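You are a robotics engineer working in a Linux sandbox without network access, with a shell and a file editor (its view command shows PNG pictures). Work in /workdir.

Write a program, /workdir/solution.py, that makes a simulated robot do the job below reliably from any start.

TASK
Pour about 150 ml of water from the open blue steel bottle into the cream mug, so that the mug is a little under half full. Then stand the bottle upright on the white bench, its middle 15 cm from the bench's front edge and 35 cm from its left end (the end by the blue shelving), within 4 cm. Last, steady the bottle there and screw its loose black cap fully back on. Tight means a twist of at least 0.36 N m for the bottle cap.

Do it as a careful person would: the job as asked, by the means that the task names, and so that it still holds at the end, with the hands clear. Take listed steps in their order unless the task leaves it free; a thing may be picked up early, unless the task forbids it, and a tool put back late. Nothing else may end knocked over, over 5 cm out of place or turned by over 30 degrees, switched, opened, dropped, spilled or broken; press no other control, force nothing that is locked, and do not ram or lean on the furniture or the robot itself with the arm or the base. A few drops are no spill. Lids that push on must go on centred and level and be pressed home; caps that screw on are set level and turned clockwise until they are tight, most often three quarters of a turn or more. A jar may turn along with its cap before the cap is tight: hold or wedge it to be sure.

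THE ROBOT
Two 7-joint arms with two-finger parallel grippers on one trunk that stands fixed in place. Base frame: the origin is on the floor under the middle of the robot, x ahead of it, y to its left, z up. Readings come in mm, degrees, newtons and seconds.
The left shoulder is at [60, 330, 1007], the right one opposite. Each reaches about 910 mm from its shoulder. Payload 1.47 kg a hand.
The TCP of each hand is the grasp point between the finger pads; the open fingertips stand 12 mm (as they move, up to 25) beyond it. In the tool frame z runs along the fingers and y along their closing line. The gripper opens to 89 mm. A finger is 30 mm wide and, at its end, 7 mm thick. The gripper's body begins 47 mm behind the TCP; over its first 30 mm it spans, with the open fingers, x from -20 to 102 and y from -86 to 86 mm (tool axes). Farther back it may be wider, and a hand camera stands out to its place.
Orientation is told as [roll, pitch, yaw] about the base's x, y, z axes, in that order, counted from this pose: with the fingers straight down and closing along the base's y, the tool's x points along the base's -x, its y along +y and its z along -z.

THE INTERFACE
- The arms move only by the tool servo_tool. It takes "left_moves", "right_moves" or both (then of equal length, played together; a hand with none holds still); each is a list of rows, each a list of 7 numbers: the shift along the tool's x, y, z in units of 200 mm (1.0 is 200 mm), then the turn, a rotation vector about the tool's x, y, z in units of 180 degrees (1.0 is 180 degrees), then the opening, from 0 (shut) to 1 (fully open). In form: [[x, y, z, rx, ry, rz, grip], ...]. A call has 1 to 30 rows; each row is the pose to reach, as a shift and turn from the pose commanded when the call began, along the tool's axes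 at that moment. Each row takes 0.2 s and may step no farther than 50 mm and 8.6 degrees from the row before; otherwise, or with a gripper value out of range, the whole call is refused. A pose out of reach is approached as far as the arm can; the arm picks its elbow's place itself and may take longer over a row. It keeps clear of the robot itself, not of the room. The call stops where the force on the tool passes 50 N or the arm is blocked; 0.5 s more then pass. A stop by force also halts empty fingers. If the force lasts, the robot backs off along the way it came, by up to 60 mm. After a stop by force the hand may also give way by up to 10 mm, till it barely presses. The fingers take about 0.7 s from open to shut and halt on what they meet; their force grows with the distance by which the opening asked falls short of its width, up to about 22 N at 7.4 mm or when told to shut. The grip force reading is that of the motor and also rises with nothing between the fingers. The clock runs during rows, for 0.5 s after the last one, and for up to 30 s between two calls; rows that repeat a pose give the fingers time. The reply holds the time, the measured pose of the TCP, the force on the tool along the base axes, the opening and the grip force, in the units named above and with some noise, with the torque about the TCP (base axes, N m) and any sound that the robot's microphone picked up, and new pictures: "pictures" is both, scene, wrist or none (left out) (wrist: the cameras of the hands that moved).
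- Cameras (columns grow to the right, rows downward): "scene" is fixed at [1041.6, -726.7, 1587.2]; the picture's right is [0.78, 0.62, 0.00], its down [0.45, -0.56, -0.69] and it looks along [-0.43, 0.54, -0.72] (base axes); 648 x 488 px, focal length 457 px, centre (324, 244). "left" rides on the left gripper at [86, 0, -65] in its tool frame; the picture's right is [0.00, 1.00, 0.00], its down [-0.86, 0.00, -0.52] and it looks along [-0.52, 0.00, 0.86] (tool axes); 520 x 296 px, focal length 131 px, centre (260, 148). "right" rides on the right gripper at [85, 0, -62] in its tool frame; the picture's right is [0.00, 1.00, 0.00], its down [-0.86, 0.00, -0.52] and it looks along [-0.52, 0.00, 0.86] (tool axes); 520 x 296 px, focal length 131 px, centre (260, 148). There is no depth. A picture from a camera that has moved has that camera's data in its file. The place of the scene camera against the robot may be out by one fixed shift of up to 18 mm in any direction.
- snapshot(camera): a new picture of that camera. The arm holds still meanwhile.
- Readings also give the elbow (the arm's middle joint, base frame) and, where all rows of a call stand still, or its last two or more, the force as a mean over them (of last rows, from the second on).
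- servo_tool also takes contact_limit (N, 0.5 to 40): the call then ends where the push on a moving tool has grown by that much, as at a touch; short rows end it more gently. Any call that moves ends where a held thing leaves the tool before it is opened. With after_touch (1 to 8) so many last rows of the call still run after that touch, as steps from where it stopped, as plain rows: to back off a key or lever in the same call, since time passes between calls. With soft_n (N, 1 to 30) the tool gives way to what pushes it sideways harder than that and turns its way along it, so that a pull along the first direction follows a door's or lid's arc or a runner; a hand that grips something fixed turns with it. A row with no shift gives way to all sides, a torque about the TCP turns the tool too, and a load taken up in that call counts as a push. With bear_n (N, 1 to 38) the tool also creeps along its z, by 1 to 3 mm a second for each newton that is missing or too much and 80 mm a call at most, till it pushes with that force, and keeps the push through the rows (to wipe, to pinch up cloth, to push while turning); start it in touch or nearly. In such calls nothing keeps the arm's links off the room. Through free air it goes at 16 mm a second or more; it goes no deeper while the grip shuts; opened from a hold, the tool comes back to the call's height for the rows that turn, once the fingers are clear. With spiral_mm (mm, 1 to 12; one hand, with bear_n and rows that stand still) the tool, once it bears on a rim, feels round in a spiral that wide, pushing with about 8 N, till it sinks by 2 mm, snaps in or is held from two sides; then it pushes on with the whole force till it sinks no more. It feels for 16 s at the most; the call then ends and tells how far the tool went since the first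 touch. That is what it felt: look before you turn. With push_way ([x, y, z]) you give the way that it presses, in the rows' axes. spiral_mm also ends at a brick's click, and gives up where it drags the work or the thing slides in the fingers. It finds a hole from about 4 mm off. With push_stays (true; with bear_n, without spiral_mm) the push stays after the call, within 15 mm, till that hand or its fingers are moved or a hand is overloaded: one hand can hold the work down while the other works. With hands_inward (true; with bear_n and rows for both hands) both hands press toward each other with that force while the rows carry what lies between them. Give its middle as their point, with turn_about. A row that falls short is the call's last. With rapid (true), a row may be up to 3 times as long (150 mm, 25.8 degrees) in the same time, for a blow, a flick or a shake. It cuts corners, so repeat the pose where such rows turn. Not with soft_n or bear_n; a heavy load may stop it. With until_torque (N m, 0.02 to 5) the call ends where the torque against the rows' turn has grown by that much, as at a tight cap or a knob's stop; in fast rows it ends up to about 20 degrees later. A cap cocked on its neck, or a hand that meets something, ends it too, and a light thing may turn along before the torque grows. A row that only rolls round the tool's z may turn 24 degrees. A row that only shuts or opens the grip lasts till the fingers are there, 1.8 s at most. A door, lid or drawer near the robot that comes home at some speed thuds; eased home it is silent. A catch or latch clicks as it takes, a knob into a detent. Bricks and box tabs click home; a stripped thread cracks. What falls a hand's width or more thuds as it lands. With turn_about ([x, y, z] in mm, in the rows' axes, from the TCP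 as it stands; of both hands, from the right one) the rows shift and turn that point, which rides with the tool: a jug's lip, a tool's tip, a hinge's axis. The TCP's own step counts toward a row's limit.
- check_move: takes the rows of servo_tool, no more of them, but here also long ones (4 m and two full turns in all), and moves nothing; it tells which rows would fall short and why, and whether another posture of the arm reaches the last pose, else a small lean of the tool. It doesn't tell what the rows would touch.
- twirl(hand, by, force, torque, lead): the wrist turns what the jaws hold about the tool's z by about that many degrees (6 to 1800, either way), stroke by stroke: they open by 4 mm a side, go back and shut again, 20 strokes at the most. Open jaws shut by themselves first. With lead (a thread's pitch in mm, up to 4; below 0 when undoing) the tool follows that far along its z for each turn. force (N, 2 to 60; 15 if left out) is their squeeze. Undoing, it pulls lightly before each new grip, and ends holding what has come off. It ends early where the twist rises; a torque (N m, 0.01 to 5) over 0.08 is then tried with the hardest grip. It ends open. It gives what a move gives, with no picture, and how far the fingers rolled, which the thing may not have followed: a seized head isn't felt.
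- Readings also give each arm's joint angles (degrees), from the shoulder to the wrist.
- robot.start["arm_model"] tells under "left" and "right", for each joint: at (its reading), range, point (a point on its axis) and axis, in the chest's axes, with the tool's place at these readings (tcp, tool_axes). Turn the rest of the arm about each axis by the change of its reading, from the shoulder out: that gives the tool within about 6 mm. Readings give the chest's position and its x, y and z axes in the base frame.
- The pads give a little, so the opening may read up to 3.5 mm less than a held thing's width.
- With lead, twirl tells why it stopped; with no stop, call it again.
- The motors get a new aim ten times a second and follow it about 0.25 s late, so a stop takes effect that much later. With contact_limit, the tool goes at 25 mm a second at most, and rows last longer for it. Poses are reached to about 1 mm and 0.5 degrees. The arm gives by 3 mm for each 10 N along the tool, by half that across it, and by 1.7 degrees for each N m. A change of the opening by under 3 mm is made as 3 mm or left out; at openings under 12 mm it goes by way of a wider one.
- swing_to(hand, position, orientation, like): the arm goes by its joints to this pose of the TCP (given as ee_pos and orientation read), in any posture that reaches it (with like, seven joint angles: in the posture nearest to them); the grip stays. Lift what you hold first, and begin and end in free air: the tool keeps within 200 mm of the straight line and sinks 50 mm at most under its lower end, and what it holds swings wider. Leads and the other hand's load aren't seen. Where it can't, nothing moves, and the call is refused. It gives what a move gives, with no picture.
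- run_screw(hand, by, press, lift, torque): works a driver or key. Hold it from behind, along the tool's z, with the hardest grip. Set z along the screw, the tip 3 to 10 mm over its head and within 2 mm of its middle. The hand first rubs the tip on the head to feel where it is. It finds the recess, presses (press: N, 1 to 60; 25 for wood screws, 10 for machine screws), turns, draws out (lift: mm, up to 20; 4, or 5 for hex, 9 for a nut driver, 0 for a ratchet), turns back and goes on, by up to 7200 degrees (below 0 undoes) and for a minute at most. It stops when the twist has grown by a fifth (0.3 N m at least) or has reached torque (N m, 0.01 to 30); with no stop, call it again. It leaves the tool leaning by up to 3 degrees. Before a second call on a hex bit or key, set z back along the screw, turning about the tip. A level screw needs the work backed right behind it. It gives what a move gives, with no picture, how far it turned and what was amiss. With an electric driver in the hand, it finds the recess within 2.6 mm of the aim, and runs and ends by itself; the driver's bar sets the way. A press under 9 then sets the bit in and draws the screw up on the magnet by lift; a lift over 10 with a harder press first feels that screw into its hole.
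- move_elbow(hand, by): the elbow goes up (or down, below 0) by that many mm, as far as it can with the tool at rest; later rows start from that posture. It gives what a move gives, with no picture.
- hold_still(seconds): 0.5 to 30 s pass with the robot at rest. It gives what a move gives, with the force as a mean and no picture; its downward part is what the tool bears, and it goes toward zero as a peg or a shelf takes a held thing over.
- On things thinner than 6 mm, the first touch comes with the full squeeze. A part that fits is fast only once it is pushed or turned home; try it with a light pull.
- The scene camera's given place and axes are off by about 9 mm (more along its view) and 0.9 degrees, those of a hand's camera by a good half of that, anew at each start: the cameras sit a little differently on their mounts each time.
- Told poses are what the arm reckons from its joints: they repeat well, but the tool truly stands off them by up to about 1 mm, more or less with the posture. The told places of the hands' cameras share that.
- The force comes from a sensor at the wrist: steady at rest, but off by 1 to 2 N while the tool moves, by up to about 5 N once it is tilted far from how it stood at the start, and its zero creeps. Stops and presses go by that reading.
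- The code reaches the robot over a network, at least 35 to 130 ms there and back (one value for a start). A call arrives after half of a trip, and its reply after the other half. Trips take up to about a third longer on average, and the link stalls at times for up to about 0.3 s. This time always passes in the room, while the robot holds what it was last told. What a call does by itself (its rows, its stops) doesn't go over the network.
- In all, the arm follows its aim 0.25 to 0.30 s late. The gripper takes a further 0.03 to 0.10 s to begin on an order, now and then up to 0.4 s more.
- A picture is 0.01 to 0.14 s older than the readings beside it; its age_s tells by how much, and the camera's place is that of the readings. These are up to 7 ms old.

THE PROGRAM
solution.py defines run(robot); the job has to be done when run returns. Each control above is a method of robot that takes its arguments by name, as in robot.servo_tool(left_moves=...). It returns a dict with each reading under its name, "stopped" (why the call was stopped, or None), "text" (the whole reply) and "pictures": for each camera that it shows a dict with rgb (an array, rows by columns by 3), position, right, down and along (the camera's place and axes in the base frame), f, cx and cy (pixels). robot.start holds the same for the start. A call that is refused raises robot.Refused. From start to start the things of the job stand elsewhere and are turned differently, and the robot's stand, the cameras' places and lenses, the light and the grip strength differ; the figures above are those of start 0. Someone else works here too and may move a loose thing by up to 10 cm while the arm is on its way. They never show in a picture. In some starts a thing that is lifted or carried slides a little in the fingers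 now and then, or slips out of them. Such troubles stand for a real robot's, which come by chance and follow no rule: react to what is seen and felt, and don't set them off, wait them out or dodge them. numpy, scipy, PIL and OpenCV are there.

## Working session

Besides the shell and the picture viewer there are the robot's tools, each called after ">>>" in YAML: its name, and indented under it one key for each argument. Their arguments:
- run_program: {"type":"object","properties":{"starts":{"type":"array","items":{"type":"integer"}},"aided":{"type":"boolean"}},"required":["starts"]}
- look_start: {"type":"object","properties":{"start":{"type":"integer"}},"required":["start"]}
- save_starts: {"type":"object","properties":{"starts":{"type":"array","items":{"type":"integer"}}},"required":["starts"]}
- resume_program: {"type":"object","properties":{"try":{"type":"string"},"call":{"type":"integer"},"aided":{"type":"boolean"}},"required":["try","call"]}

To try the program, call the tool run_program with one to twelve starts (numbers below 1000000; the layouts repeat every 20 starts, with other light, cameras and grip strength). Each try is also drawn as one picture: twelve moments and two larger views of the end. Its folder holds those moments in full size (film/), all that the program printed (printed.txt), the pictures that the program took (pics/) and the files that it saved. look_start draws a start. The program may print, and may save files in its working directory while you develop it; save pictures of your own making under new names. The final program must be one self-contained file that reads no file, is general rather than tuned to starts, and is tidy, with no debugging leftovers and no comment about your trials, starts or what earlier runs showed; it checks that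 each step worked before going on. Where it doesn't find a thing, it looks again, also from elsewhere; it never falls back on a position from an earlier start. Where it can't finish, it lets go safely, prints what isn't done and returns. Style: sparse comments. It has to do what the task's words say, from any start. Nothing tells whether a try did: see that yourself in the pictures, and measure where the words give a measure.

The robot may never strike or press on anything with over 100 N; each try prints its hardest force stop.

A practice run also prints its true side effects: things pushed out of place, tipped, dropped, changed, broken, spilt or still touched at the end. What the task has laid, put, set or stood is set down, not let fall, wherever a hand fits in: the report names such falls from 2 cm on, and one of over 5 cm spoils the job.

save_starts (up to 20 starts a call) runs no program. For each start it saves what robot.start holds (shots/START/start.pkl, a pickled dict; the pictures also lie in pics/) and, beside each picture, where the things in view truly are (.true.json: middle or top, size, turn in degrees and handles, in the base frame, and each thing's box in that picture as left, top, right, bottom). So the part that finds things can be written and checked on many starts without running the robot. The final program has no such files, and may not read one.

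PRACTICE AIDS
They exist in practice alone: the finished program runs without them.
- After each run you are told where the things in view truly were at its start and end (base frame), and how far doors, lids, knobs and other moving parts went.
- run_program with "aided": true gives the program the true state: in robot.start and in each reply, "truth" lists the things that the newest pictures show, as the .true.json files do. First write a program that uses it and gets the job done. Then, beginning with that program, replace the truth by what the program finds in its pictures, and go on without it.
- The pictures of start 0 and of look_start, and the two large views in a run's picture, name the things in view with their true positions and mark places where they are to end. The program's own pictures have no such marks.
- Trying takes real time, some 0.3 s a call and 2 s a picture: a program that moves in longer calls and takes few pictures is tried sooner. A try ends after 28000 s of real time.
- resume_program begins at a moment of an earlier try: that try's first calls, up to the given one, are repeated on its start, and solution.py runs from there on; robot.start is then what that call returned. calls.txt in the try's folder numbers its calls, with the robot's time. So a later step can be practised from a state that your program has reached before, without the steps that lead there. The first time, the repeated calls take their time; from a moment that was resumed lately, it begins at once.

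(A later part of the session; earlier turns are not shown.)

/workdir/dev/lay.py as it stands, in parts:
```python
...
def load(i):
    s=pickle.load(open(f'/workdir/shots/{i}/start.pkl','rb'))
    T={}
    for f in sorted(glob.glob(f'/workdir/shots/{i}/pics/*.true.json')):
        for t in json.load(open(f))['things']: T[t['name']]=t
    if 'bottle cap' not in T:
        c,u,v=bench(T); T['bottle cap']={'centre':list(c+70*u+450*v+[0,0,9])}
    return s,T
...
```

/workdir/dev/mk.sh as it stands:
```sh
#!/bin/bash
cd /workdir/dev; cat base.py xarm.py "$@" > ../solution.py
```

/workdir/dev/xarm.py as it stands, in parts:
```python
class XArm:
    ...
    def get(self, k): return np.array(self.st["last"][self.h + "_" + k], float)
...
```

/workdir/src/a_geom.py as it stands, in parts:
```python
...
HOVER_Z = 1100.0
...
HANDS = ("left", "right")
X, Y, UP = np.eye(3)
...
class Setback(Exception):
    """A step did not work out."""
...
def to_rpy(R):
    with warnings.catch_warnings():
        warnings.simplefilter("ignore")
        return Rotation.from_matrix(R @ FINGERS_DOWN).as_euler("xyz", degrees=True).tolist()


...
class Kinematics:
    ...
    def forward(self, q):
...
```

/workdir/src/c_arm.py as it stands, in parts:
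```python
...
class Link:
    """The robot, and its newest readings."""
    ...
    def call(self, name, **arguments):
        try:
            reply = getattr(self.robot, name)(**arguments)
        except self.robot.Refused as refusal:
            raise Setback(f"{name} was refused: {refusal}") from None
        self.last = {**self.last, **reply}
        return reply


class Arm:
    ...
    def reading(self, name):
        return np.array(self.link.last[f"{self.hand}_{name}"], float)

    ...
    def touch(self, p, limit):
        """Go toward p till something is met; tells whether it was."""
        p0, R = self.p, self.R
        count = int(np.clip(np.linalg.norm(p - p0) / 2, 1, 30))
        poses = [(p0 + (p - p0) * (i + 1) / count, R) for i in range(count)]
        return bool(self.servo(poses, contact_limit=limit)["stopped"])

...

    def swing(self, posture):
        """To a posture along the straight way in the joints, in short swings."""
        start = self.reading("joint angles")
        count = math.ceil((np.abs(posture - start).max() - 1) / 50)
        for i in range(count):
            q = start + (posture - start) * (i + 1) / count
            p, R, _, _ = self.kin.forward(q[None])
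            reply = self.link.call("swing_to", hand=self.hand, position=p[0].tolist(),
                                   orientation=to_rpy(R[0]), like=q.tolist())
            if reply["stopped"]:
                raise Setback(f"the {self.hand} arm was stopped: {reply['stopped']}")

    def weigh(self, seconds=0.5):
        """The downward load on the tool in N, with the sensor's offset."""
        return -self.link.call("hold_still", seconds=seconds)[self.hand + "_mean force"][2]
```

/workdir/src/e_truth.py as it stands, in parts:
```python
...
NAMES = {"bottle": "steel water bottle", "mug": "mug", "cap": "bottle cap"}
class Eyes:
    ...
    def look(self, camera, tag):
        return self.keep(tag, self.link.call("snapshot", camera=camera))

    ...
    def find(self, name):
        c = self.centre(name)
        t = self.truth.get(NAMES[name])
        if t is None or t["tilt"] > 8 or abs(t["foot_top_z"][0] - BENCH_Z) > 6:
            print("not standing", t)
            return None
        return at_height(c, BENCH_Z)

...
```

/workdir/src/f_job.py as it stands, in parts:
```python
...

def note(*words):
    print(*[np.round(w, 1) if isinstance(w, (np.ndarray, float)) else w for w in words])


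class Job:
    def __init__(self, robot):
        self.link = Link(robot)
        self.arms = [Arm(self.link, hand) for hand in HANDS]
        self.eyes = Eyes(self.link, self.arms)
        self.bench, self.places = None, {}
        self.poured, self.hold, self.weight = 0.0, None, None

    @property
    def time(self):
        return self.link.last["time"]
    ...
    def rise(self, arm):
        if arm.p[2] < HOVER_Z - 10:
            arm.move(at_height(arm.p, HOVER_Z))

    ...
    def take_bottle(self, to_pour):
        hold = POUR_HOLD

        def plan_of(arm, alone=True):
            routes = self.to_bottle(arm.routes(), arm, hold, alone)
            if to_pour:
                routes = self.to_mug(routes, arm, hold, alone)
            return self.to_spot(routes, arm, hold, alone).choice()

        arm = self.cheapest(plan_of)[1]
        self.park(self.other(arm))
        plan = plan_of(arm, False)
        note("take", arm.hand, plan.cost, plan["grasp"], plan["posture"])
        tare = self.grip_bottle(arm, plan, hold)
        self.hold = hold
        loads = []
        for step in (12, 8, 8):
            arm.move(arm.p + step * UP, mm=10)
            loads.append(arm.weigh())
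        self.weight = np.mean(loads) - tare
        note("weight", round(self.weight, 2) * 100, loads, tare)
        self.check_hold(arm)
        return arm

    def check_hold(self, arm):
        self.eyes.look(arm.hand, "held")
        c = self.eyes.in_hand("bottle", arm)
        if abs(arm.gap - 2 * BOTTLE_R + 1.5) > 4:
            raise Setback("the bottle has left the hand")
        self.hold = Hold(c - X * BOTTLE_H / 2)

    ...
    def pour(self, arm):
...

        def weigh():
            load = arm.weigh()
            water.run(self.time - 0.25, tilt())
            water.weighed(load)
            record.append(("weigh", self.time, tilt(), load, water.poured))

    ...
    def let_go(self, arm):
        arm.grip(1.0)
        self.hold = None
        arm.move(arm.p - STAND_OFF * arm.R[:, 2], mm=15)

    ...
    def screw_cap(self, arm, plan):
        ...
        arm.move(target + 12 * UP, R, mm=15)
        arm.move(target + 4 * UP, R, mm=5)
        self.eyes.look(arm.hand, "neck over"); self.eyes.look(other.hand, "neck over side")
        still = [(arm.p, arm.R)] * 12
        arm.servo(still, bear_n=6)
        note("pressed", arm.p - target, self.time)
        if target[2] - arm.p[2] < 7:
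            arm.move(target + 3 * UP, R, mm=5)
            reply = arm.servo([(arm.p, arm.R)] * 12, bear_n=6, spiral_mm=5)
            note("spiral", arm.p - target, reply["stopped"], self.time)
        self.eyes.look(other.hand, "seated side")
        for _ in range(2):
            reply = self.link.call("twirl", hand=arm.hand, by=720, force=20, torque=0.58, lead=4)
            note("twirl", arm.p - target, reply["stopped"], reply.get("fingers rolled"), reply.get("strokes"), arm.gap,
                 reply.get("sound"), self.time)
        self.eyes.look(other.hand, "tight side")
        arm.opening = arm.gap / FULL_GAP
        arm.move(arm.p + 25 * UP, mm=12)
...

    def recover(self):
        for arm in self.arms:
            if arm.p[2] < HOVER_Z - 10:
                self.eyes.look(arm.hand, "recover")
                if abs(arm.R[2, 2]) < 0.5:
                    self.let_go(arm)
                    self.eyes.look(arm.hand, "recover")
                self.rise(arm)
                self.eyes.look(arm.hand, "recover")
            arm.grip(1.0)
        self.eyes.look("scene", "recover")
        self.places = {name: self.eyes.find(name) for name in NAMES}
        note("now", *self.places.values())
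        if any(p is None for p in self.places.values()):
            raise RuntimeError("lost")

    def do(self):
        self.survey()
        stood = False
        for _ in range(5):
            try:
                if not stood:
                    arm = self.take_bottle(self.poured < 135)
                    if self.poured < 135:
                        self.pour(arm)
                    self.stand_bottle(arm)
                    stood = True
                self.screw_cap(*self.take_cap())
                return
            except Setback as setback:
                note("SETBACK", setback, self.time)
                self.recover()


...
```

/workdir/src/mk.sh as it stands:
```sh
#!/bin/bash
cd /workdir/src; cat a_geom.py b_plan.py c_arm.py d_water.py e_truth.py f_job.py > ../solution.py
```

```bash
cd /workdir; ls runs/012_start10; sed -n 38,60p runs/012_start10/calls.txt; tail -12 runs/012_start3/calls.txt; cat > dev/logs.py <<'E'
import pickle
def readlog(d):
    out=[]
    with open(f'{d}/log.pkl','rb') as f:
        while True:
            try: out.append(pickle.load(f))
            except EOFError: return out
E
cd dev; python3 - <<'E'
from logs import *
for e in readlog('../runs/012_start10')[12:22]:
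    s=e['state']; b=e['known']['steel water bottle']; print(e['tag'],s['time'],s['left_ee_pos'],s['left_force'],s['left_finger_gap'],s['left_grasp_force'],b['centre'],b['yaw'],b['tilt'])
for n in (3,5,7,12):
  for e in readlog(f'../runs/012_start{n}')[-3:]:
    s=e['state']; print(n,e['tag'],s['time'],s['right_ee_pos'],s['right_orientation'],s['right_joint angles'])
E
du -sh ../runs; df -h /workdir | tail -1
```

```text
calls.txt
film
film.png
log.pkl
pics
pour.pkl
printed.txt
solution.py
38 49.1 s servo_tool
39 50.9 s swing_to
40 52.6 s swing_to
41 54.3 s swing_to
42 55.1 s servo_tool
43 55.3 s snapshot
44 57.9 s servo_tool
45 59.1 s hold_still
46 59.2 s snapshot
47 60.7 s servo_tool
48 61.8 s hold_still
49 61.9 s snapshot
50 63.2 s servo_tool
51 64.3 s hold_still
52 64.4 s snapshot
53 65.9 s servo_tool
54 67.0 s hold_still
55 67.1 s snapshot
56 68.6 s servo_tool
57 69.7 s servo_tool
58 70.8 s hold_still
59 72.0 s servo_tool
60 73.1 s hold_still
161 187.1 s snapshot
162 188.6 s servo_tool
163 189.8 s servo_tool
164 190.0 s snapshot
165 192.6 s servo_tool
166 196.1 s servo_tool
167 196.2 s snapshot
168 198.1 s servo_tool
169 199.8 s swing_to
170 201.3 s servo_tool
171 202.4 s servo_tool
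172 202.5 s snapshot
hover 55.1 [553.3, -55.1, 1100.0] [0.0, 0.5, -0.2] 88.8 0.0 [638.0, -61.0, 866.0] -3.0 0
approach 85 59.1 [553.1, -55.3, 877.8] [0.1, 0.4, -0.4] 88.8 0.1 [638.0, -61.0, 866.0] -3.0 0
approach 55 61.8 [583.2, -56.6, 877.9] [-0.1, 0.5, -0.3] 88.8 0.2 [638.0, -61.0, 866.0] -3.0 0
approach 28 64.3 [610.0, -58.5, 878.4] [0.1, 0.4, -0.4] 88.8 0.1 [638.0, -61.0, 866.0] -3.0 0
approach 0 67.0 [638.1, -62.0, 877.9] [-0.1, 0.5, -0.2] 88.8 0.1 [638.0, -61.0, 866.0] -3.0 0
held 75.4 [638.2, -61.0, 907.6] [0.1, 1.9, 2.4] 75.3 28.2 [635.0, -60.0, 867.0] -4.0 0
held 79.1 [656.5, -65.3, 943.2] [-0.2, 0.4, -5.2] 75.3 28.1 [653.0, -64.0, 902.0] -4.0 0
tilted 82.1 [654.2, -112.1, 928.2] [-0.1, 0.7, -5.1] 75.3 28.2 [652.0, -85.0, 897.0] -3.0 40
tilted 87.1 [652.9, -127.8, 934.9] [0.0, 0.5, -3.5] 75.3 27.8 [652.0, -87.0, 942.0] -4.0 100
tilted 147.6 [652.6, -126.3, 936.9] [0.0, 0.4, -1.7] 73.5 23.4 [648.0, -85.0, 941.0] -7.0 96
3 cap held 189.8 [360.3, -449.1, 1176.6] [0.0, -0.1, -89.9] [74.4, -57.3, -41.0, 102.2, -39.9, 120.4, -63.8]
3 cap held 196.1 [360.2, -449.1, 1176.7] [0.0, -0.1, -89.9] [74.4, -57.3, -41.0, 102.2, -39.8, 120.4, -63.8]
3 recover 202.4 [408.1, -370.0, 1323.4] [46.0, -6.4, -140.2] [60.0, -31.9, -17.2, 98.1, -59.7, 110.8, -20.4]
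5 cap held 173.6 [360.2, -450.5, 1177.3] [-0.6, -0.1, -45.0] [81.6, -61.9, -39.6, 100.9, -43.9, 125.9, -103.7]
5 cap held 181.0 [360.3, -450.4, 1177.2] [-0.6, -0.1, -45.0] [81.6, -61.9, -39.6, 100.9, -43.9, 125.9, -103.7]
5 recover 188.1 [450.6, -283.6, 1410.0] [72.7, 0.0, -136.2] [55.9, -23.5, -6.6, 97.3, -77.4, 99.7, -14.0]
7 cap held 187.1 [360.2, -449.6, 1176.8] [-0.2, -0.2, -45.0] [75.2, -57.7, -40.8, 102.1, -40.4, 121.1, -108.1]
7 cap held 193.0 [360.3, -449.6, 1176.8] [-0.2, -0.2, -45.0] [75.2, -57.7, -40.8, 102.1, -40.4, 121.1, -108.1]
7 recover 199.9 [474.2, -251.8, 1404.8] [74.3, -7.9, -134.4] [55.2, -17.0, -6.3, 93.7, -77.8, 98.6, -19.7]
12 cap held 172.6 [360.5, -449.7, 1176.7] [-0.1, 0.0, -44.6] [74.5, -57.2, -41.1, 102.0, -39.9, 120.6, -109.1]
12 cap held 178.7 [360.6, -449.7, 1176.7] [-0.1, 0.0, -44.6] [74.5, -57.2, -41.1, 102.0, -39.9, 120.6, -109.1]
12 recover 185.9 [447.0, -256.0, 1373.3] [69.3, -12.9, -137.8] [58.2, -17.1, -6.2, 94.9, -74.3, 107.6, -20.6]
530M	../runs
/dev/vda        252G  2.0G   80G   3% /
```

View /workdir/runs/012_start10/film.png

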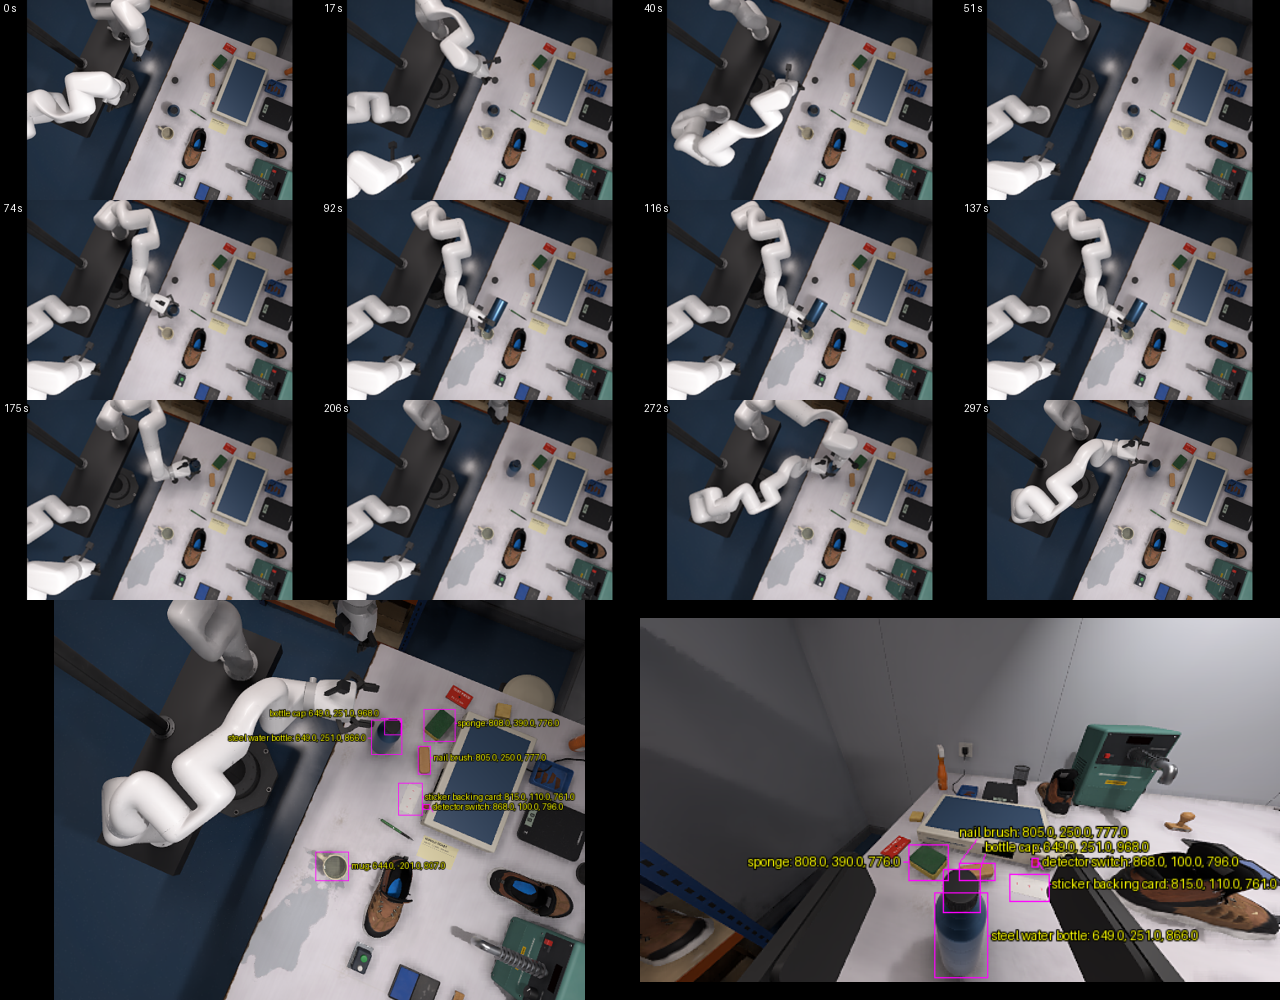

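```bash
cd /workdir/src; cat > mkx.sh <<'E'
#!/bin/bash
# experiment build: parts + embedded arm model + experiment file
cd /workdir/src
python3 - "$@" <<'P'
import sys,pickle
m=pickle.load(open('/workdir/shots/0/start.pkl','rb'))['arm_model']
s=open('/workdir/solution.py').read() if 0 else ''.join(open(f).read() for f in sys.argv[1:-1])
s+=f"\nMODEL={m!r}\n"+open(sys.argv[-1]).read()
open('/workdir/solution.py','w').write(s)
P
E
chmod +x mkx.sh; cat > ../dev/x1.py <<'E'
def run(robot):
    robot.start.setdefault("arm_model", MODEL)
    link = Link(robot); A = Arm(link, "right")
    goal = np.array([29., 42.6, 49.2, 85.3, -124.8, 87.1, 112.4])
    def sw(q, like=True):
        p, R, _, _ = A.kin.forward(q[None])
        try:
            link.call("swing_to", hand="right", position=p[0].tolist(), orientation=to_rpy(R[0]), **({"like": q.tolist()} if like else {}))
            print("ok", q.round(), p.round(), A.reading("joint angles")); return True
        except Setback as e:
            print("no", q.round(), p.round(), e); return False
    q0 = A.reading("joint angles"); print(q0)
    for s in np.arange(1, 11) / 10:
        sw(q0 + s * (goal - q0))
    sw(q0); sw(goal)
E
./mkx.sh a_geom.py b_plan.py c_arm.py ../dev/x1.py
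```

```text
(no output)
```

>>> resume_program:
  try: "012_start3"
  call: 168

```text
start 3: the program ran to its end; ended at 219 s after 12 calls; force stops 0; side effects: bottle/cap is still touched; picture: runs/013_start3/film.png
truly, at the start (base frame, mm): steel water bottle middle [645.0, -23.0, 866.0], turned -150.0 degrees; mug middle [660.0, -174.0, 807.0], turned -39.0 degrees; white bench front top [635.0, -20.0, 760.0], turned -90.0 degrees; bottle cap middle [570.0, 100.0, 769.0], turned -90.0 degrees
truly, at the end (base frame, mm): steel water bottle middle [651.0, 200.0, 866.0], turned -117.0 degrees; mug middle [660.0, -174.0, 807.0], turned -39.0 degrees; white bench front top [635.0, -20.0, 760.0], turned -90.0 degrees; bottle cap middle [447.0, 376.0, 1082.0], turned -89.0 degrees; nail brush middle [805.0, 200.0, 777.0], turned -66.0 degrees; sponge middle [808.0, 340.0, 776.0]; sticker backing card middle [815.0, 60.0, 761.0], turned -90.0 degrees
truly, parts that move: detector switch slides from 0 (shut) to 16 (open) mm: 0 at the start, 0 to 0 on the way, 0 at the end; boot tongue turns from 0 (shut) to 75 (open) degrees: -0 at the start, -0 to -0 on the way, -0 at the end
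[ 74.3 -57.3 -41.  102.2 -39.9 120.5 -63.9]
ok [ 70. -47. -32. 101. -48. 117. -46.] [[ 378. -435. 1238.]] [ 65.8 -45.7 -31.6 100.9 -46.3 114.9 -48.3]
ok [ 65. -37. -23.  99. -57. 114. -29.] [[ 397. -398. 1298.]] [ 62.  -36.5 -21.9  99.1 -55.4 112.1 -29.4]
ok [ 61. -27. -14.  97. -65. 110. -11.] [[ 420. -337. 1345.]] [ 58.3 -27.1 -12.6  97.2 -64.4 109.5 -11.4]
ok [ 56. -17.  -5.  95. -74. 107.   7.] [[ 446. -258. 1371.]] [ 53.2 -17.3  -2.8  95.4 -73.  106.3   6.3]
ok [ 52.  -7.   4.  94. -82. 104.  24.] [[ 476. -167. 1372.]] [ 53.2  -7.4   2.8  93.9 -82.5 104.   24.3]
ok [ 47.   3.  13.  92. -91. 100.  42.] [[ 506.  -74. 1345.]] [ 54.1   2.5   5.9  92.4 -90.6 100.1  42.1]
ok [ 43.  13.  22.  90. -99.  97.  60.] [[ 532.   14. 1296.]] [ 43.5  12.6  21.2  90.4 -99.1  97.   59.4]
ok [  38.   23.   31.   89. -108.   94.   77.] [[ 551.   91. 1232.]] [  39.    22.5   29.9   88.6 -107.3   93.3   77.3]
ok [  34.   33.   40.   87. -116.   90.   95.] [[ 562.  155. 1163.]] [  35.4   32.    37.6   86.9 -115.2   89.6   95.4]
ok [  29.   43.   49.   85. -125.   87.  112.] [[ 567.  204. 1100.]] [  30.9   41.5   46.4   84.9 -123.    85.9  113. ]
ok [ 74. -57. -41. 102. -40. 120. -64.] [[ 360. -450. 1176.]] [ 71.6 -55.5 -41.2 102.7 -38.4 118.8 -65.8]
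ok [  29.   43.   49.   85. -125.   87.  112.] [[ 567.  204. 1100.]] [  31.    41.5   46.2   84.8 -122.8   85.9  113. ]
```

```bash
cd /workdir/src; python3 - <<'E'
s=open('c_arm.py').read()
i=s.index("    def swing(self"); j=s.index("    def weigh(")
s=s[:i]+'''    def swing(self, posture):
        """To a posture along the straight way in the joints, in short swings; a refused stage is left out."""
        start = self.reading("joint angles")
        count = math.ceil((np.abs(posture - start).max() - 4) / 40)
        for stage in range(1, count + 1):
            q = start + (posture - start) * stage / count
            p, R, _, _ = self.kin.forward(q[None])
            try:
                reply = self.link.call("swing_to", hand=self.hand, position=p[0].tolist(),
                                       orientation=to_rpy(R[0]), like=q.tolist())
            except Setback:
                if stage == count:
                    raise
                continue
            if reply["stopped"]:
                raise Setback(f"the {self.hand} arm was stopped: {reply['stopped']}")

'''+s[j:]
s=s.replace('''        self.last = {**self.last, **reply}
''','''        self.last = {**self.last, **reply}
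        trace(name, arguments, reply)
''')
open('c_arm.py','w').write(s)
s=open('f_job.py').read()
i=s.index("def note("); j=s.index("class Job:")
s=s[:i]+s[j:]
s=s.replace('''        self.check_hold(arm)
        return arm
''','''        self.check_hold(arm)
        if np.ptp(loads) > 0.7 or self.weight < 2.5 or abs(self.hold.foot[0] - hold.foot[0]) > 12:
            raise Setback("the bottle slid in the fingers")
        return arm
''')
i=s.index("    def recover(self):"); j=s.index("    def do(self):")
s=s[:i]+'''    def recover(self):
        for arm in self.arms:
            self.eyes.look(arm.hand, "recover")
            if arm.p[2] < HOVER_Z - 10:
                if abs(arm.R[2, 2]) < 0.5:
                    if arm.opening < 0.5 and arm.gap > 30:
                        arm.touch(arm.p - 50 * UP, 3)
                    self.let_go(arm)
                    self.eyes.look(arm.hand, "recover")
                self.rise(arm)
                self.eyes.look(arm.hand, "recover")
        self.eyes.look("scene", "recover")
        self.places = {name: self.eyes.find(name) for name in NAMES}
        note("now", *self.places.values())
        return all(p is not None for p in self.places.values())

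'''+s[j:]
s=s.replace("""                self.recover()
""","""                if not self.recover():
                    return
""")
s=s.replace("spiral_mm=5","spiral_mm=3")
s=s.replace('''note("spiral", arm.p - target, reply["stopped"], self.time)''','''note("spiral", arm.p - target, arm.reading("force"), reply["stopped"], self.time)
            arm.link.call("servo_tool", **{arm.hand + "_moves": [[0.0] * 7] * 6}, soft_n=1)
            note("soft", arm.p - target, arm.reading("force"), arm.reading("orientation"), self.time)''')
open('f_job.py','w').write(s)
open('z_dev.py','w').write('''

def note(*words):
    with open("notes.txt", "a") as f:
        print(*[np.round(w, 1) if isinstance(w, (np.ndarray, float)) else w for w in words], file=f)


def trace(name, arguments, reply):
    with open("trace.txt", "a") as f:
        print(name, {k: v for k, v in arguments.items() if "moves" not in k and k not in ("like", "position", "orientation")}, reply.get("time"),
              *[(h[0], reply.get(h + "_ee_pos"), reply.get(h + "_force"), reply.get(h + "_finger_gap")) for h in HANDS],
              reply.get("stopped") or "", [l for l in reply.get("text", "").split("\\n") if "sound" in l or "heard" in l] or "", file=f)
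''')
s=open('e_truth.py').read().replace("print(","note(")
open('e_truth.py','w').write(s)
s=open('mk.sh').read().replace("f_job.py","f_job.py z_dev.py"); open('mk.sh','w').write(s)
E
./mk.sh; cd ../dev; OMP_NUM_THREADS=1 python3 fake.py 3; cat /tmp/fk*/notes.txt | tail -5; rm -rf /tmp/fk[0-9]*
```

```text
===== 3
V 192.50198766163606 real 4.668256521224976
   in hand cap [-0.   0.  17.5] tilt 0 gap 45.6
pressed [  0.  -0. -11.] 180.0
twirl [  0.  -0. -11.] None None None 68.0 None 180.0
twirl [  0.  -0. -11.] None None None 68.0 None 180.0
end {'name': 'bottle cap', 'centre': [np.float64(650.0000000045743), np.float64(199.99999999990746), np.float64(971.0000000036143)], 'size': [46.0, 46.0, 18.0], 'yaw': -90.0, 'tilt': 0, 'foot_top_z': [760.0, 778.0], 'box': [380, 255, 404, 279]} 190.6
```

>>> run_program:
  starts: [14,15,16,17,18,19,23,45,67,112,230,336]
  aided: true

```text
start 14: the program ran to its end; ended at 272 s after 201 calls; force stops 0; side effects: none; picture: runs/014_start14/film.png
truly, at the start (base frame, mm): steel water bottle middle [575.0, 231.0, 866.0], turned -155.0 degrees; mug middle [613.0, -12.0, 807.0], turned 31.0 degrees; white bench front top [635.0, -20.0, 760.0], turned -90.0 degrees; bottle cap middle [570.0, 100.0, 769.0], turned -90.0 degrees
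truly, at the end (base frame, mm): steel water bottle middle [651.0, 200.0, 866.0], turned -138.0 degrees; mug middle [613.0, -12.0, 807.0], turned 31.0 degrees; white bench front top [635.0, -20.0, 760.0], turned -90.0 degrees; bottle cap middle [651.0, 200.0, 968.0], turned -52.0 degrees; nail brush middle [805.0, 200.0, 777.0], turned -66.0 degrees; sponge middle [808.0, 340.0, 776.0]; sticker backing card middle [815.0, 60.0, 761.0], turned -90.0 degrees
truly, parts that move: boot tongue turns from 0 (shut) to 75 (open) degrees: -0 at the start, -0 to -0 on the way, -0 at the end; detector switch slides from 0 (shut) to 16 (open) mm: 0 at the start, 0 to 0 on the way, 0 at the end

start 15: the program ran to its end; ended at 270 s after 193 calls; force stops 0; side effects: none; picture: runs/014_start15/film.png
truly, at the start (base frame, mm): steel water bottle middle [488.0, -119.0, 866.0], turned 58.0 degrees; mug middle [654.0, -278.0, 807.0], turned 87.0 degrees; white bench front top [585.0, -20.0, 760.0], turned -90.0 degrees; bottle cap middle [520.0, 100.0, 769.0], turned -90.0 degrees
truly, at the end (base frame, mm): steel water bottle middle [600.0, 199.0, 866.0], turned 105.0 degrees; mug middle [654.0, -278.0, 807.0], turned 87.0 degrees; white bench front top [585.0, -20.0, 760.0], turned -90.0 degrees; bottle cap middle [600.0, 199.0, 967.0], turned -42.0 degrees; nail brush middle [755.0, 200.0, 777.0], turned -66.0 degrees; sponge middle [758.0, 340.0, 776.0]; sticker backing card middle [765.0, 60.0, 761.0], turned -90.0 degrees
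truly, parts that move: detector switch slides from 0 (shut) to 16 (open) mm: 0 at the start, 0 to 0 on the way, 0 at the end; boot tongue turns from 0 (shut) to 75 (open) degrees: -0 at the start, -0 to -0 on the way, -0 at the end; count key slides from 0 (shut) to 6 (open) mm: -0 at the start, -0 to -0 on the way, -0 at the end; zero key slides from 0 (shut) to 6 (open) mm: -0 at the start, -0 to -0 on the way, -0 at the end

start 16: the program ran to its end; ended at 262 s after 187 calls; force stops 0; side effects: none; picture: runs/014_start16/film.png
truly, at the start (base frame, mm): steel water bottle middle [334.0, -383.0, 866.0], turned -134.0 degrees; mug middle [142.0, -794.0, 807.0], turned -161.0 degrees; white bench front top [400.0, -428.0, 760.0], turned -135.0 degrees; boot tongue middle [376.0, -776.0, 868.0], turned to -0.0 degrees (shut 0.0, open 75.0); pen middle [495.0, -580.0, 765.0], turned -55.0 degrees; detector switch middle [614.0, -543.0, 796.0], slid to 0.0 (shut 0.0, open 16.0); boot upper middle [381.0, -777.0, 827.0], turned -131.0 degrees; sticker backing card middle [583.0, -498.0, 761.0], turned -135.0 degrees; bottle cap middle [438.0, -297.0, 769.0], turned -135.0 degrees
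truly, at the end (base frame, mm): steel water bottle middle [564.0, -285.0, 866.0], turned -81.0 degrees; mug middle [142.0, -794.0, 807.0], turned -161.0 degrees; white bench front top [400.0, -428.0, 760.0], turned -135.0 degrees; bottle cap middle [564.0, -285.0, 967.0], turned -4.0 degrees; pen middle [495.0, -580.0, 765.0], turned -55.0 degrees; detector switch middle [614.0, -543.0, 796.0], slid to 0.0 (shut 0.0, open 16.0); sticker backing card middle [583.0, -498.0, 761.0], turned -135.0 degrees; nail brush middle [675.0, -392.0, 777.0], turned -111.0 degrees; sponge middle [776.0, -295.0, 776.0]; boot tongue middle [376.0, -776.0, 868.0], turned to -0.0 degrees (shut 0.0, open 75.0)
truly, parts that move: boot tongue turns from 0 (shut) to 75 (open) degrees: -0 at the start, -0 to -0 on the way, -0 at the end; detector switch slides from 0 (shut) to 16 (open) mm: 0 at the start, 0 to 0 on the way, 0 at the end; count key slides from 0 (shut) to 6 (open) mm: -0 at the start, -0 to -0 on the way, -0 at the end; zero key slides from 0 (shut) to 6 (open) mm: -0 at the start, -0 to -0 on the way, -0 at the end

start 17: the program ran to its end; ended at 286 s after 213 calls; force stops 0; side effects: none; picture: runs/014_start17/film.png
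truly, at the start (base frame, mm): steel water bottle middle [662.0, 136.0, 866.0], turned -87.0 degrees; mug middle [575.0, -120.0, 807.0], turned 28.0 degrees; white bench front top [585.0, -20.0, 760.0], turned -90.0 degrees; bottle cap middle [520.0, 100.0, 769.0], turned -90.0 degrees
truly, at the end (base frame, mm): steel water bottle middle [600.0, 201.0, 866.0], turned -76.0 degrees; mug middle [575.0, -120.0, 807.0], turned 28.0 degrees; white bench front top [585.0, -20.0, 760.0], turned -90.0 degrees; bottle cap middle [600.0, 201.0, 968.0], turned -48.0 degrees; nail brush middle [755.0, 200.0, 777.0], turned -66.0 degrees; sponge middle [758.0, 340.0, 776.0]; sticker backing card middle [765.0, 60.0, 761.0], turned -90.0 degrees
truly, parts that move: boot tongue turns from 0 (shut) to 75 (open) degrees: -0 at the start, -0 to -0 on the way, -0 at the end; detector switch slides from 0 (shut) to 16 (open) mm: 0 at the start, 0 to 0 on the way, 0 at the end

start 18: the program ran to its end; ended at 260 s after 193 calls; force stops 0; side effects: none; picture: runs/014_start18/film.png
truly, at the start (base frame, mm): steel water bottle middle [608.0, -182.0, 866.0], turned -126.0 degrees; mug middle [707.0, -307.0, 807.0], turned -2.0 degrees; white bench front top [685.0, -70.0, 760.0], turned -90.0 degrees
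truly, at the end (base frame, mm): steel water bottle middle [700.0, 150.0, 866.0], turned -84.0 degrees; mug middle [707.0, -307.0, 807.0], turned -2.0 degrees; white bench front top [685.0, -70.0, 760.0], turned -90.0 degrees; bottle cap middle [700.0, 150.0, 968.0], turned 6.0 degrees; nail brush middle [855.0, 150.0, 777.0], turned -66.0 degrees; sponge middle [858.0, 290.0, 776.0]; sticker backing card middle [865.0, 10.0, 761.0], turned -90.0 degrees
truly, parts that move: boot tongue turns from 0 (shut) to 75 (open) degrees: -0 at the start, -0 to -0 on the way, -0 at the end; detector switch slides from 0 (shut) to 16 (open) mm: 0 at the start, 0 to 0 on the way, 0 at the end; count key slides from 0 (shut) to 6 (open) mm: -0 at the start, -0 to -0 on the way, -0 at the end; zero key slides from 0 (shut) to 6 (open) mm: -0 at the start, -0 to -0 on the way, -0 at the end

start 19: the program ran to its end; ended at 268 s after 192 calls; force stops 0; side effects: none; picture: runs/014_start19/film.png
truly, at the start (base frame, mm): steel water bottle middle [629.0, 42.0, 866.0], turned -26.0 degrees; mug middle [567.0, -361.0, 807.0], turned -120.0 degrees; white bench front top [585.0, -70.0, 760.0], turned -90.0 degrees; bottle cap middle [520.0, 50.0, 769.0], turned -90.0 degrees
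truly, at the end (base frame, mm): steel water bottle middle [603.0, 152.0, 866.0], turned -18.0 degrees; mug middle [567.0, -361.0, 807.0], turned -120.0 degrees; bottle cap middle [603.0, 152.0, 967.0], turned 5.0 degrees; nail brush middle [755.0, 150.0, 777.0], turned -66.0 degrees; detector switch middle [818.0, 0.0, 796.0], slid to 0.0 (shut 0.0, open 16.0); sticker backing card middle [765.0, 10.0, 761.0], turned -90.0 degrees; pen middle [760.0, -110.0, 765.0], turned -10.0 degrees; sponge middle [758.0, 290.0, 776.0]
truly, parts that move: detector switch slides from 0 (shut) to 16 (open) mm: 0 at the start, 0 to 0 on the way, 0 at the end; boot tongue turns from 0 (shut) to 75 (open) degrees: -0 at the start, -0 to -0 on the way, -0 at the end; count key slides from 0 (shut) to 6 (open) mm: -0 at the start, -0 to -0 on the way, -0 at the end; zero key slides from 0 (shut) to 6 (open) mm: -0 at the start, -0 to -0 on the way, -0 at the end

start 23: the program ran to its end; ended at 270 s after 192 calls; force stops 0; side effects: none; picture: runs/014_start23/film.png
truly, at the start (base frame, mm): steel water bottle middle [645.0, -23.0, 866.0], turned -150.0 degrees; mug middle [660.0, -174.0, 807.0], turned -39.0 degrees; white bench front top [635.0, -20.0, 760.0], turned -90.0 degrees
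truly, at the end (base frame, mm): steel water bottle middle [649.0, 200.0, 866.0], turned -116.0 degrees; mug middle [660.0, -174.0, 807.0], turned -39.0 degrees; white bench front top [635.0, -20.0, 760.0], turned -90.0 degrees; bottle cap middle [649.0, 200.0, 967.0], turned -40.0 degrees; nail brush middle [805.0, 200.0, 777.0], turned -66.0 degrees; sponge middle [808.0, 340.0, 776.0]; sticker backing card middle [815.0, 60.0, 761.0], turned -90.0 degrees
truly, parts that move: detector switch slides from 0 (shut) to 16 (open) mm: 0 at the start, 0 to 0 on the way, 0 at the end; boot tongue turns from 0 (shut) to 75 (open) degrees: -0 at the start, -0 to -0 on the way, -0 at the end

start 45: the program ran to its end; ended at 274 s after 196 calls; force stops 0; side effects: none; picture: runs/014_start45/film.png
truly, at the start (base frame, mm): steel water bottle middle [782.0, 44.0, 866.0], turned 179.0 degrees; mug middle [622.0, -129.0, 807.0], turned 29.0 degrees; white bench front top [685.0, -20.0, 760.0], turned -90.0 degrees; bottle cap middle [620.0, 100.0, 769.0], turned -90.0 degrees
truly, at the end (base frame, mm): steel water bottle middle [701.0, 200.0, 866.0], turned 174.0 degrees; mug middle [622.0, -129.0, 807.0], turned 29.0 degrees; white bench front top [685.0, -20.0, 760.0], turned -90.0 degrees; bottle cap middle [701.0, 200.0, 967.0], turned 90.0 degrees; nail brush middle [855.0, 200.0, 777.0], turned -66.0 degrees; sponge middle [858.0, 340.0, 776.0]; sticker backing card middle [865.0, 60.0, 761.0], turned -90.0 degrees; detector switch middle [918.0, 50.0, 796.0], slid to 0.0 (shut 0.0, open 16.0)
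truly, parts that move: detector switch slides from 0 (shut) to 16 (open) mm: 0 at the start, 0 to 0 on the way, 0 at the end; boot tongue turns from 0 (shut) to 75 (open) degrees: -0 at the start, -0 to -0 on the way, -0 at the end

start 67: the program ran to its end; ended at 281 s after 196 calls; force stops 0; side effects: none; picture: runs/014_start67/film.png
truly, at the start (base frame, mm): steel water bottle middle [592.0, -77.0, 866.0], turned -163.0 degrees; mug middle [756.0, 98.0, 807.0], turned 71.0 degrees; white bench front top [685.0, 30.0, 760.0], turned -90.0 degrees
truly, at the end (base frame, mm): steel water bottle middle [698.0, 248.0, 866.0], turned -153.0 degrees; mug middle [756.0, 98.0, 807.0], turned 71.0 degrees; white bench front top [685.0, 30.0, 760.0], turned -90.0 degrees; bottle cap middle [698.0, 248.0, 967.0], turned -65.0 degrees; nail brush middle [855.0, 250.0, 777.0], turned -66.0 degrees; sponge middle [858.0, 390.0, 776.0]; sticker backing card middle [865.0, 110.0, 761.0], turned -90.0 degrees; detector switch middle [918.0, 100.0, 796.0], slid to 0.0 (shut 0.0, open 16.0)
truly, parts that move: boot tongue turns from 0 (shut) to 75 (open) degrees: -0 at the start, -0 to -0 on the way, -0 at the end; detector switch slides from 0 (shut) to 16 (open) mm: 0 at the start, 0 to 0 on the way, 0 at the end

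start 112: the program ran to its end; ended at 257 s after 192 calls; force stops 0; side effects: none; picture: runs/014_start112/film.png
truly, at the start (base frame, mm): steel water bottle middle [662.0, 56.0, 866.0], turned -137.0 degrees; mug middle [556.0, -268.0, 807.0], turned 56.0 degrees; white bench front top [635.0, -20.0, 760.0], turned -90.0 degrees
truly, at the end (base frame, mm): steel water bottle middle [648.0, 198.0, 866.0], turned -108.0 degrees; mug middle [556.0, -268.0, 807.0], turned 56.0 degrees; white bench front top [635.0, -20.0, 760.0], turned -90.0 degrees; bottle cap middle [648.0, 198.0, 967.0], turned -38.0 degrees; nail brush middle [805.0, 200.0, 777.0], turned -66.0 degrees; sponge middle [808.0, 340.0, 776.0]; sticker backing card middle [815.0, 60.0, 761.0], turned -90.0 degrees
truly, parts that move: detector switch slides from 0 (shut) to 16 (open) mm: 0 at the start, 0 to 0 on the way, 0 at the end; boot tongue turns from 0 (shut) to 75 (open) degrees: -0 at the start, -0 to -0 on the way, -0 at the end

start 230: the program ran to its end; ended at 263 s after 196 calls; force stops 0; side effects: none; picture: runs/014_start230/film.png
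truly, at the start (base frame, mm): steel water bottle middle [638.0, -61.0, 866.0], turned -3.0 degrees; mug middle [644.0, -201.0, 807.0], turned 168.0 degrees; white bench front top [635.0, 30.0, 760.0], turned -90.0 degrees; bottle cap middle [570.0, 150.0, 769.0], turned -90.0 degrees
truly, at the end (base frame, mm): steel water bottle middle [651.0, 246.0, 866.0], turned 58.0 degrees; mug middle [644.0, -201.0, 807.0], turned 168.0 degrees; white bench front top [635.0, 30.0, 760.0], turned -90.0 degrees; bottle cap middle [651.0, 246.0, 967.0], turned -33.0 degrees; nail brush middle [805.0, 250.0, 777.0], turned -66.0 degrees; sponge middle [808.0, 390.0, 776.0]; sticker backing card middle [815.0, 110.0, 761.0], turned -90.0 degrees; detector switch middle [868.0, 100.0, 796.0], slid to 0.0 (shut 0.0, open 16.0)
truly, parts that move: boot tongue turns from 0 (shut) to 75 (open) degrees: -0 at the start, -0 to -0 on the way, -0 at the end; detector switch slides from 0 (shut) to 16 (open) mm: 0 at the start, 0 to 0 on the way, 0 at the end; count key slides from 0 (shut) to 6 (open) mm: -0 at the start, -0 to -0 on the way, -0 at the end; zero key slides from 0 (shut) to 6 (open) mm: -0 at the start, -0 to -0 on the way, -0 at the end

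start 336: the program crashed; ended at 2 s after 2 calls; force stops 0; side effects: none; picture: runs/014_start336/film.png
truly, at the start (base frame, mm): steel water bottle middle [334.0, -383.0, 866.0], turned -134.0 degrees; mug middle [142.0, -794.0, 807.0], turned -161.0 degrees; white bench front top [400.0, -428.0, 760.0], turned -135.0 degrees; detector switch middle [614.0, -543.0, 796.0], slid to 0.0 (shut 0.0, open 16.0); pen middle [495.0, -580.0, 765.0], turned -55.0 degrees; bottle cap middle [438.0, -297.0, 769.0], turned -135.0 degrees; sticker backing card middle [583.0, -498.0, 761.0], turned -135.0 degrees; boot tongue middle [376.0, -776.0, 868.0], turned to -0.0 degrees (shut 0.0, open 75.0); nail brush middle [675.0, -392.0, 777.0], turned -111.0 degrees
truly, at the end (base frame, mm): steel water bottle middle [334.0, -383.0, 866.0], turned -134.0 degrees; mug middle [142.0, -794.0, 807.0], turned -161.0 degrees; white bench front top [400.0, -428.0, 760.0], turned -135.0 degrees; bottle cap middle [438.0, -297.0, 769.0], turned -135.0 degrees; boot tongue middle [376.0, -776.0, 868.0], turned to -0.0 degrees (shut 0.0, open 75.0)
truly, parts that move: detector switch slides from 0 (shut) to 16 (open) mm: 0 at the start, 0 to 0 on the way, 0 at the end; boot tongue turns from 0 (shut) to 75 (open) degrees: -0 at the start, -0 to -0 on the way, -0 at the end
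Traceback (most recent call last):
  File "solution.py", line 1035, in run
    Job(robot).do()
    ~~~~~~~~~~~~~^^
  File "solution.py", line 1016, in do
    self.survey()
    ~~~~~~~~~~~^^
  File "solution.py", line 656, in survey
    self.tour(arm, centre)
    ~~~~~~~~~^^^^^^^^^^^^^
  File "solution.py", line 638, in tour
    routes = arm.routes().enter(*poses[0], room, OPEN_HAND)
  File "solution.py", line 302, in enter
    routes = routes.best()
  File "solution.py", line 237, in best
    raise Setback("there is no safe way for the arm")
<run_path>.Setback: there is no safe way for the arm
```

```bash
cd /workdir/runs; for d in 014_start*; do echo "== $d"; grep -h "weight\|poured\|MOVED\|SETBACK\|pressed\|spiral\|soft\|tour .* [1-4]" $d/notes.txt | cut -c1-140;  grep -h "in hand" $d/notes.txt | tail -4 | sed -n '1p;4p'; done; cd ../dev; python3 - <<'E'
from logs import *
s=readlog('../runs/014_start336')[0]['state']; print({k:v for k,v in s.items() if 'pos' in k or 'angles' in k})
E
```

```text
== 014_start112
weight 482.0 [5.42, 5.46, 5.57] 0.7
poured 144.9 fill 336.9 prior 328.3 rate 39.4 136.2
pressed [  0.   -0.4 -11.8] 205.1
   in hand bottle [-10.1   0.1   0.7] tilt 0 gap 74.8
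   in hand cap [-0.  -0.7 18. ] tilt 0 gap 45.6
== 014_start14
weight 494.0 [3.22, 3.06, 3.06] -1.8
poured 158.8 fill 326.7 prior 340.0 rate 36.7 139.2
pressed [  0.3  -0.5 -12.2] 218.7
   in hand bottle [-11.2  -0.7   0. ] tilt 0 gap 74.7
   in hand cap [-0.7  0.2 18.2] tilt 1 gap 45.5
== 014_start15
weight 477.0 [4.79, 4.96, 4.84] 0.1
poured 146.1 fill 340.8 prior 323.5 rate 46.6 143.5
pressed [ -0.   -0.  -11.6] 217.3
   in hand bottle [-11.3  -0.2  -0.5] tilt 1 gap 72.9
   in hand cap [ 0.   0.7 17.3] tilt 0 gap 45.6
== 014_start16
weight 480.0 [4.99, 5.0, 5.11] 0.2
poured 144.0 fill 326.1 prior 326.0 rate 45.8 138.2
pressed [ -0.1   1.  -11.3] 209.9
   in hand bottle [-12.6  -0.6  -3.6] tilt 1 gap 73.1
   in hand cap [ 0.6 -0.8 17.2] tilt 0 gap 45.3
== 014_start17
weight 489.0 [3.43, 3.39, 3.32] -1.5
poured 148.4 fill 308.4 prior 335.1 rate 48.3 162.9
pressed [ -0.   -0.1 -12.5] 234.6
   in hand bottle [-10.8   0.4   0.1] tilt 0 gap 74.8
   in hand cap [-1.   0.1 18.7] tilt 1 gap 45.6
== 014_start18
weight 497.0 [5.13, 5.01, 4.87] 0.0
poured 145.1 fill 345.2 prior 343.1 rate 42.5 135.0
pressed [ -0.3   0.3 -11.4] 207.6
   in hand bottle [-11.5  -0.4   0.8] tilt 0 gap 74.4
   in hand cap [-0.6 -0.2 16.9] tilt 0 gap 45.6
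== 014_start19
weight 471.0 [5.26, 5.05, 5.65] 0.6
poured 158.2 fill 334.3 prior 316.8 rate 36.2 144.2
pressed [  0.   -0.7 -10.7] 216.0
   in hand bottle [-14.1  -0.4  -0. ] tilt 2 gap 73.0
   in hand cap [-0.9 -0.9 17.4] tilt 0 gap 45.2
== 014_start23
weight 474.0 [3.46, 3.38, 3.53] -1.3
poured 150.3 fill 355.5 prior 319.7 rate 40.0 143.4
pressed [ -0.2   0.1 -11.3] 217.4
   in hand bottle [-11.1  -0.2  -0.5] tilt 0 gap 72.8
   in hand cap [ 0.7 -0.3 17.5] tilt 1 gap 45.6
== 014_start230
weight 488.0 [4.87, 4.93, 5.1] 0.1
poured 154.0 fill 331.5 prior 334.8 rate 38.9 139.7
pressed [ -0.1  -0.  -12.2] 210.1
   in hand bottle [-55.7   0.8  -3.2] tilt 2 gap 73.3
   in hand cap [-0.   0.1 18. ] tilt 0 gap 45.5
== 014_start336
== 014_start45
weight 482.0 [4.67, 4.67, 4.78] -0.1
poured 145.6 fill 325.0 prior 328.7 rate 39.2 146.2
pressed [  0.3  -0.5 -12.2] 220.6
   in hand bottle [-11.5  -0.1   0.6] tilt 0 gap 74.0
   in hand cap [ 0.9  0.2 18.4] tilt 0 gap 45.2
== 014_start67
weight 495.0 [5.36, 5.35, 5.35] 0.4
poured 151.5 fill 343.0 prior 341.6 rate 34.7 152.1
pressed [ -0.7  -0.5 -11.4] 227.4
   in hand bottle [-11.1  -0.3  -0.4] tilt 0 gap 74.8
   in hand cap [ 0.1  0.3 17.8] tilt 0 gap 45.1
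{'left_ee_pos': [387.8, -52.3, 1084.1], 'left_joint angles': [45.7, 5.2, 3.9, 91.6, -0.4, 83.2, -130.3], 'right_ee_pos': [458.3, -477.2, 1148.5], 'right_joint angles': [-82.6, -15.1, 52.0, 95.8, 12.1, 93.6, 149.2], 'chest position': [0.0, 0.0, 1007.0]}grep: 014_start336/notes.txt: No such file or directory
grep: 014_start336/notes.txt: No such file or directory
```

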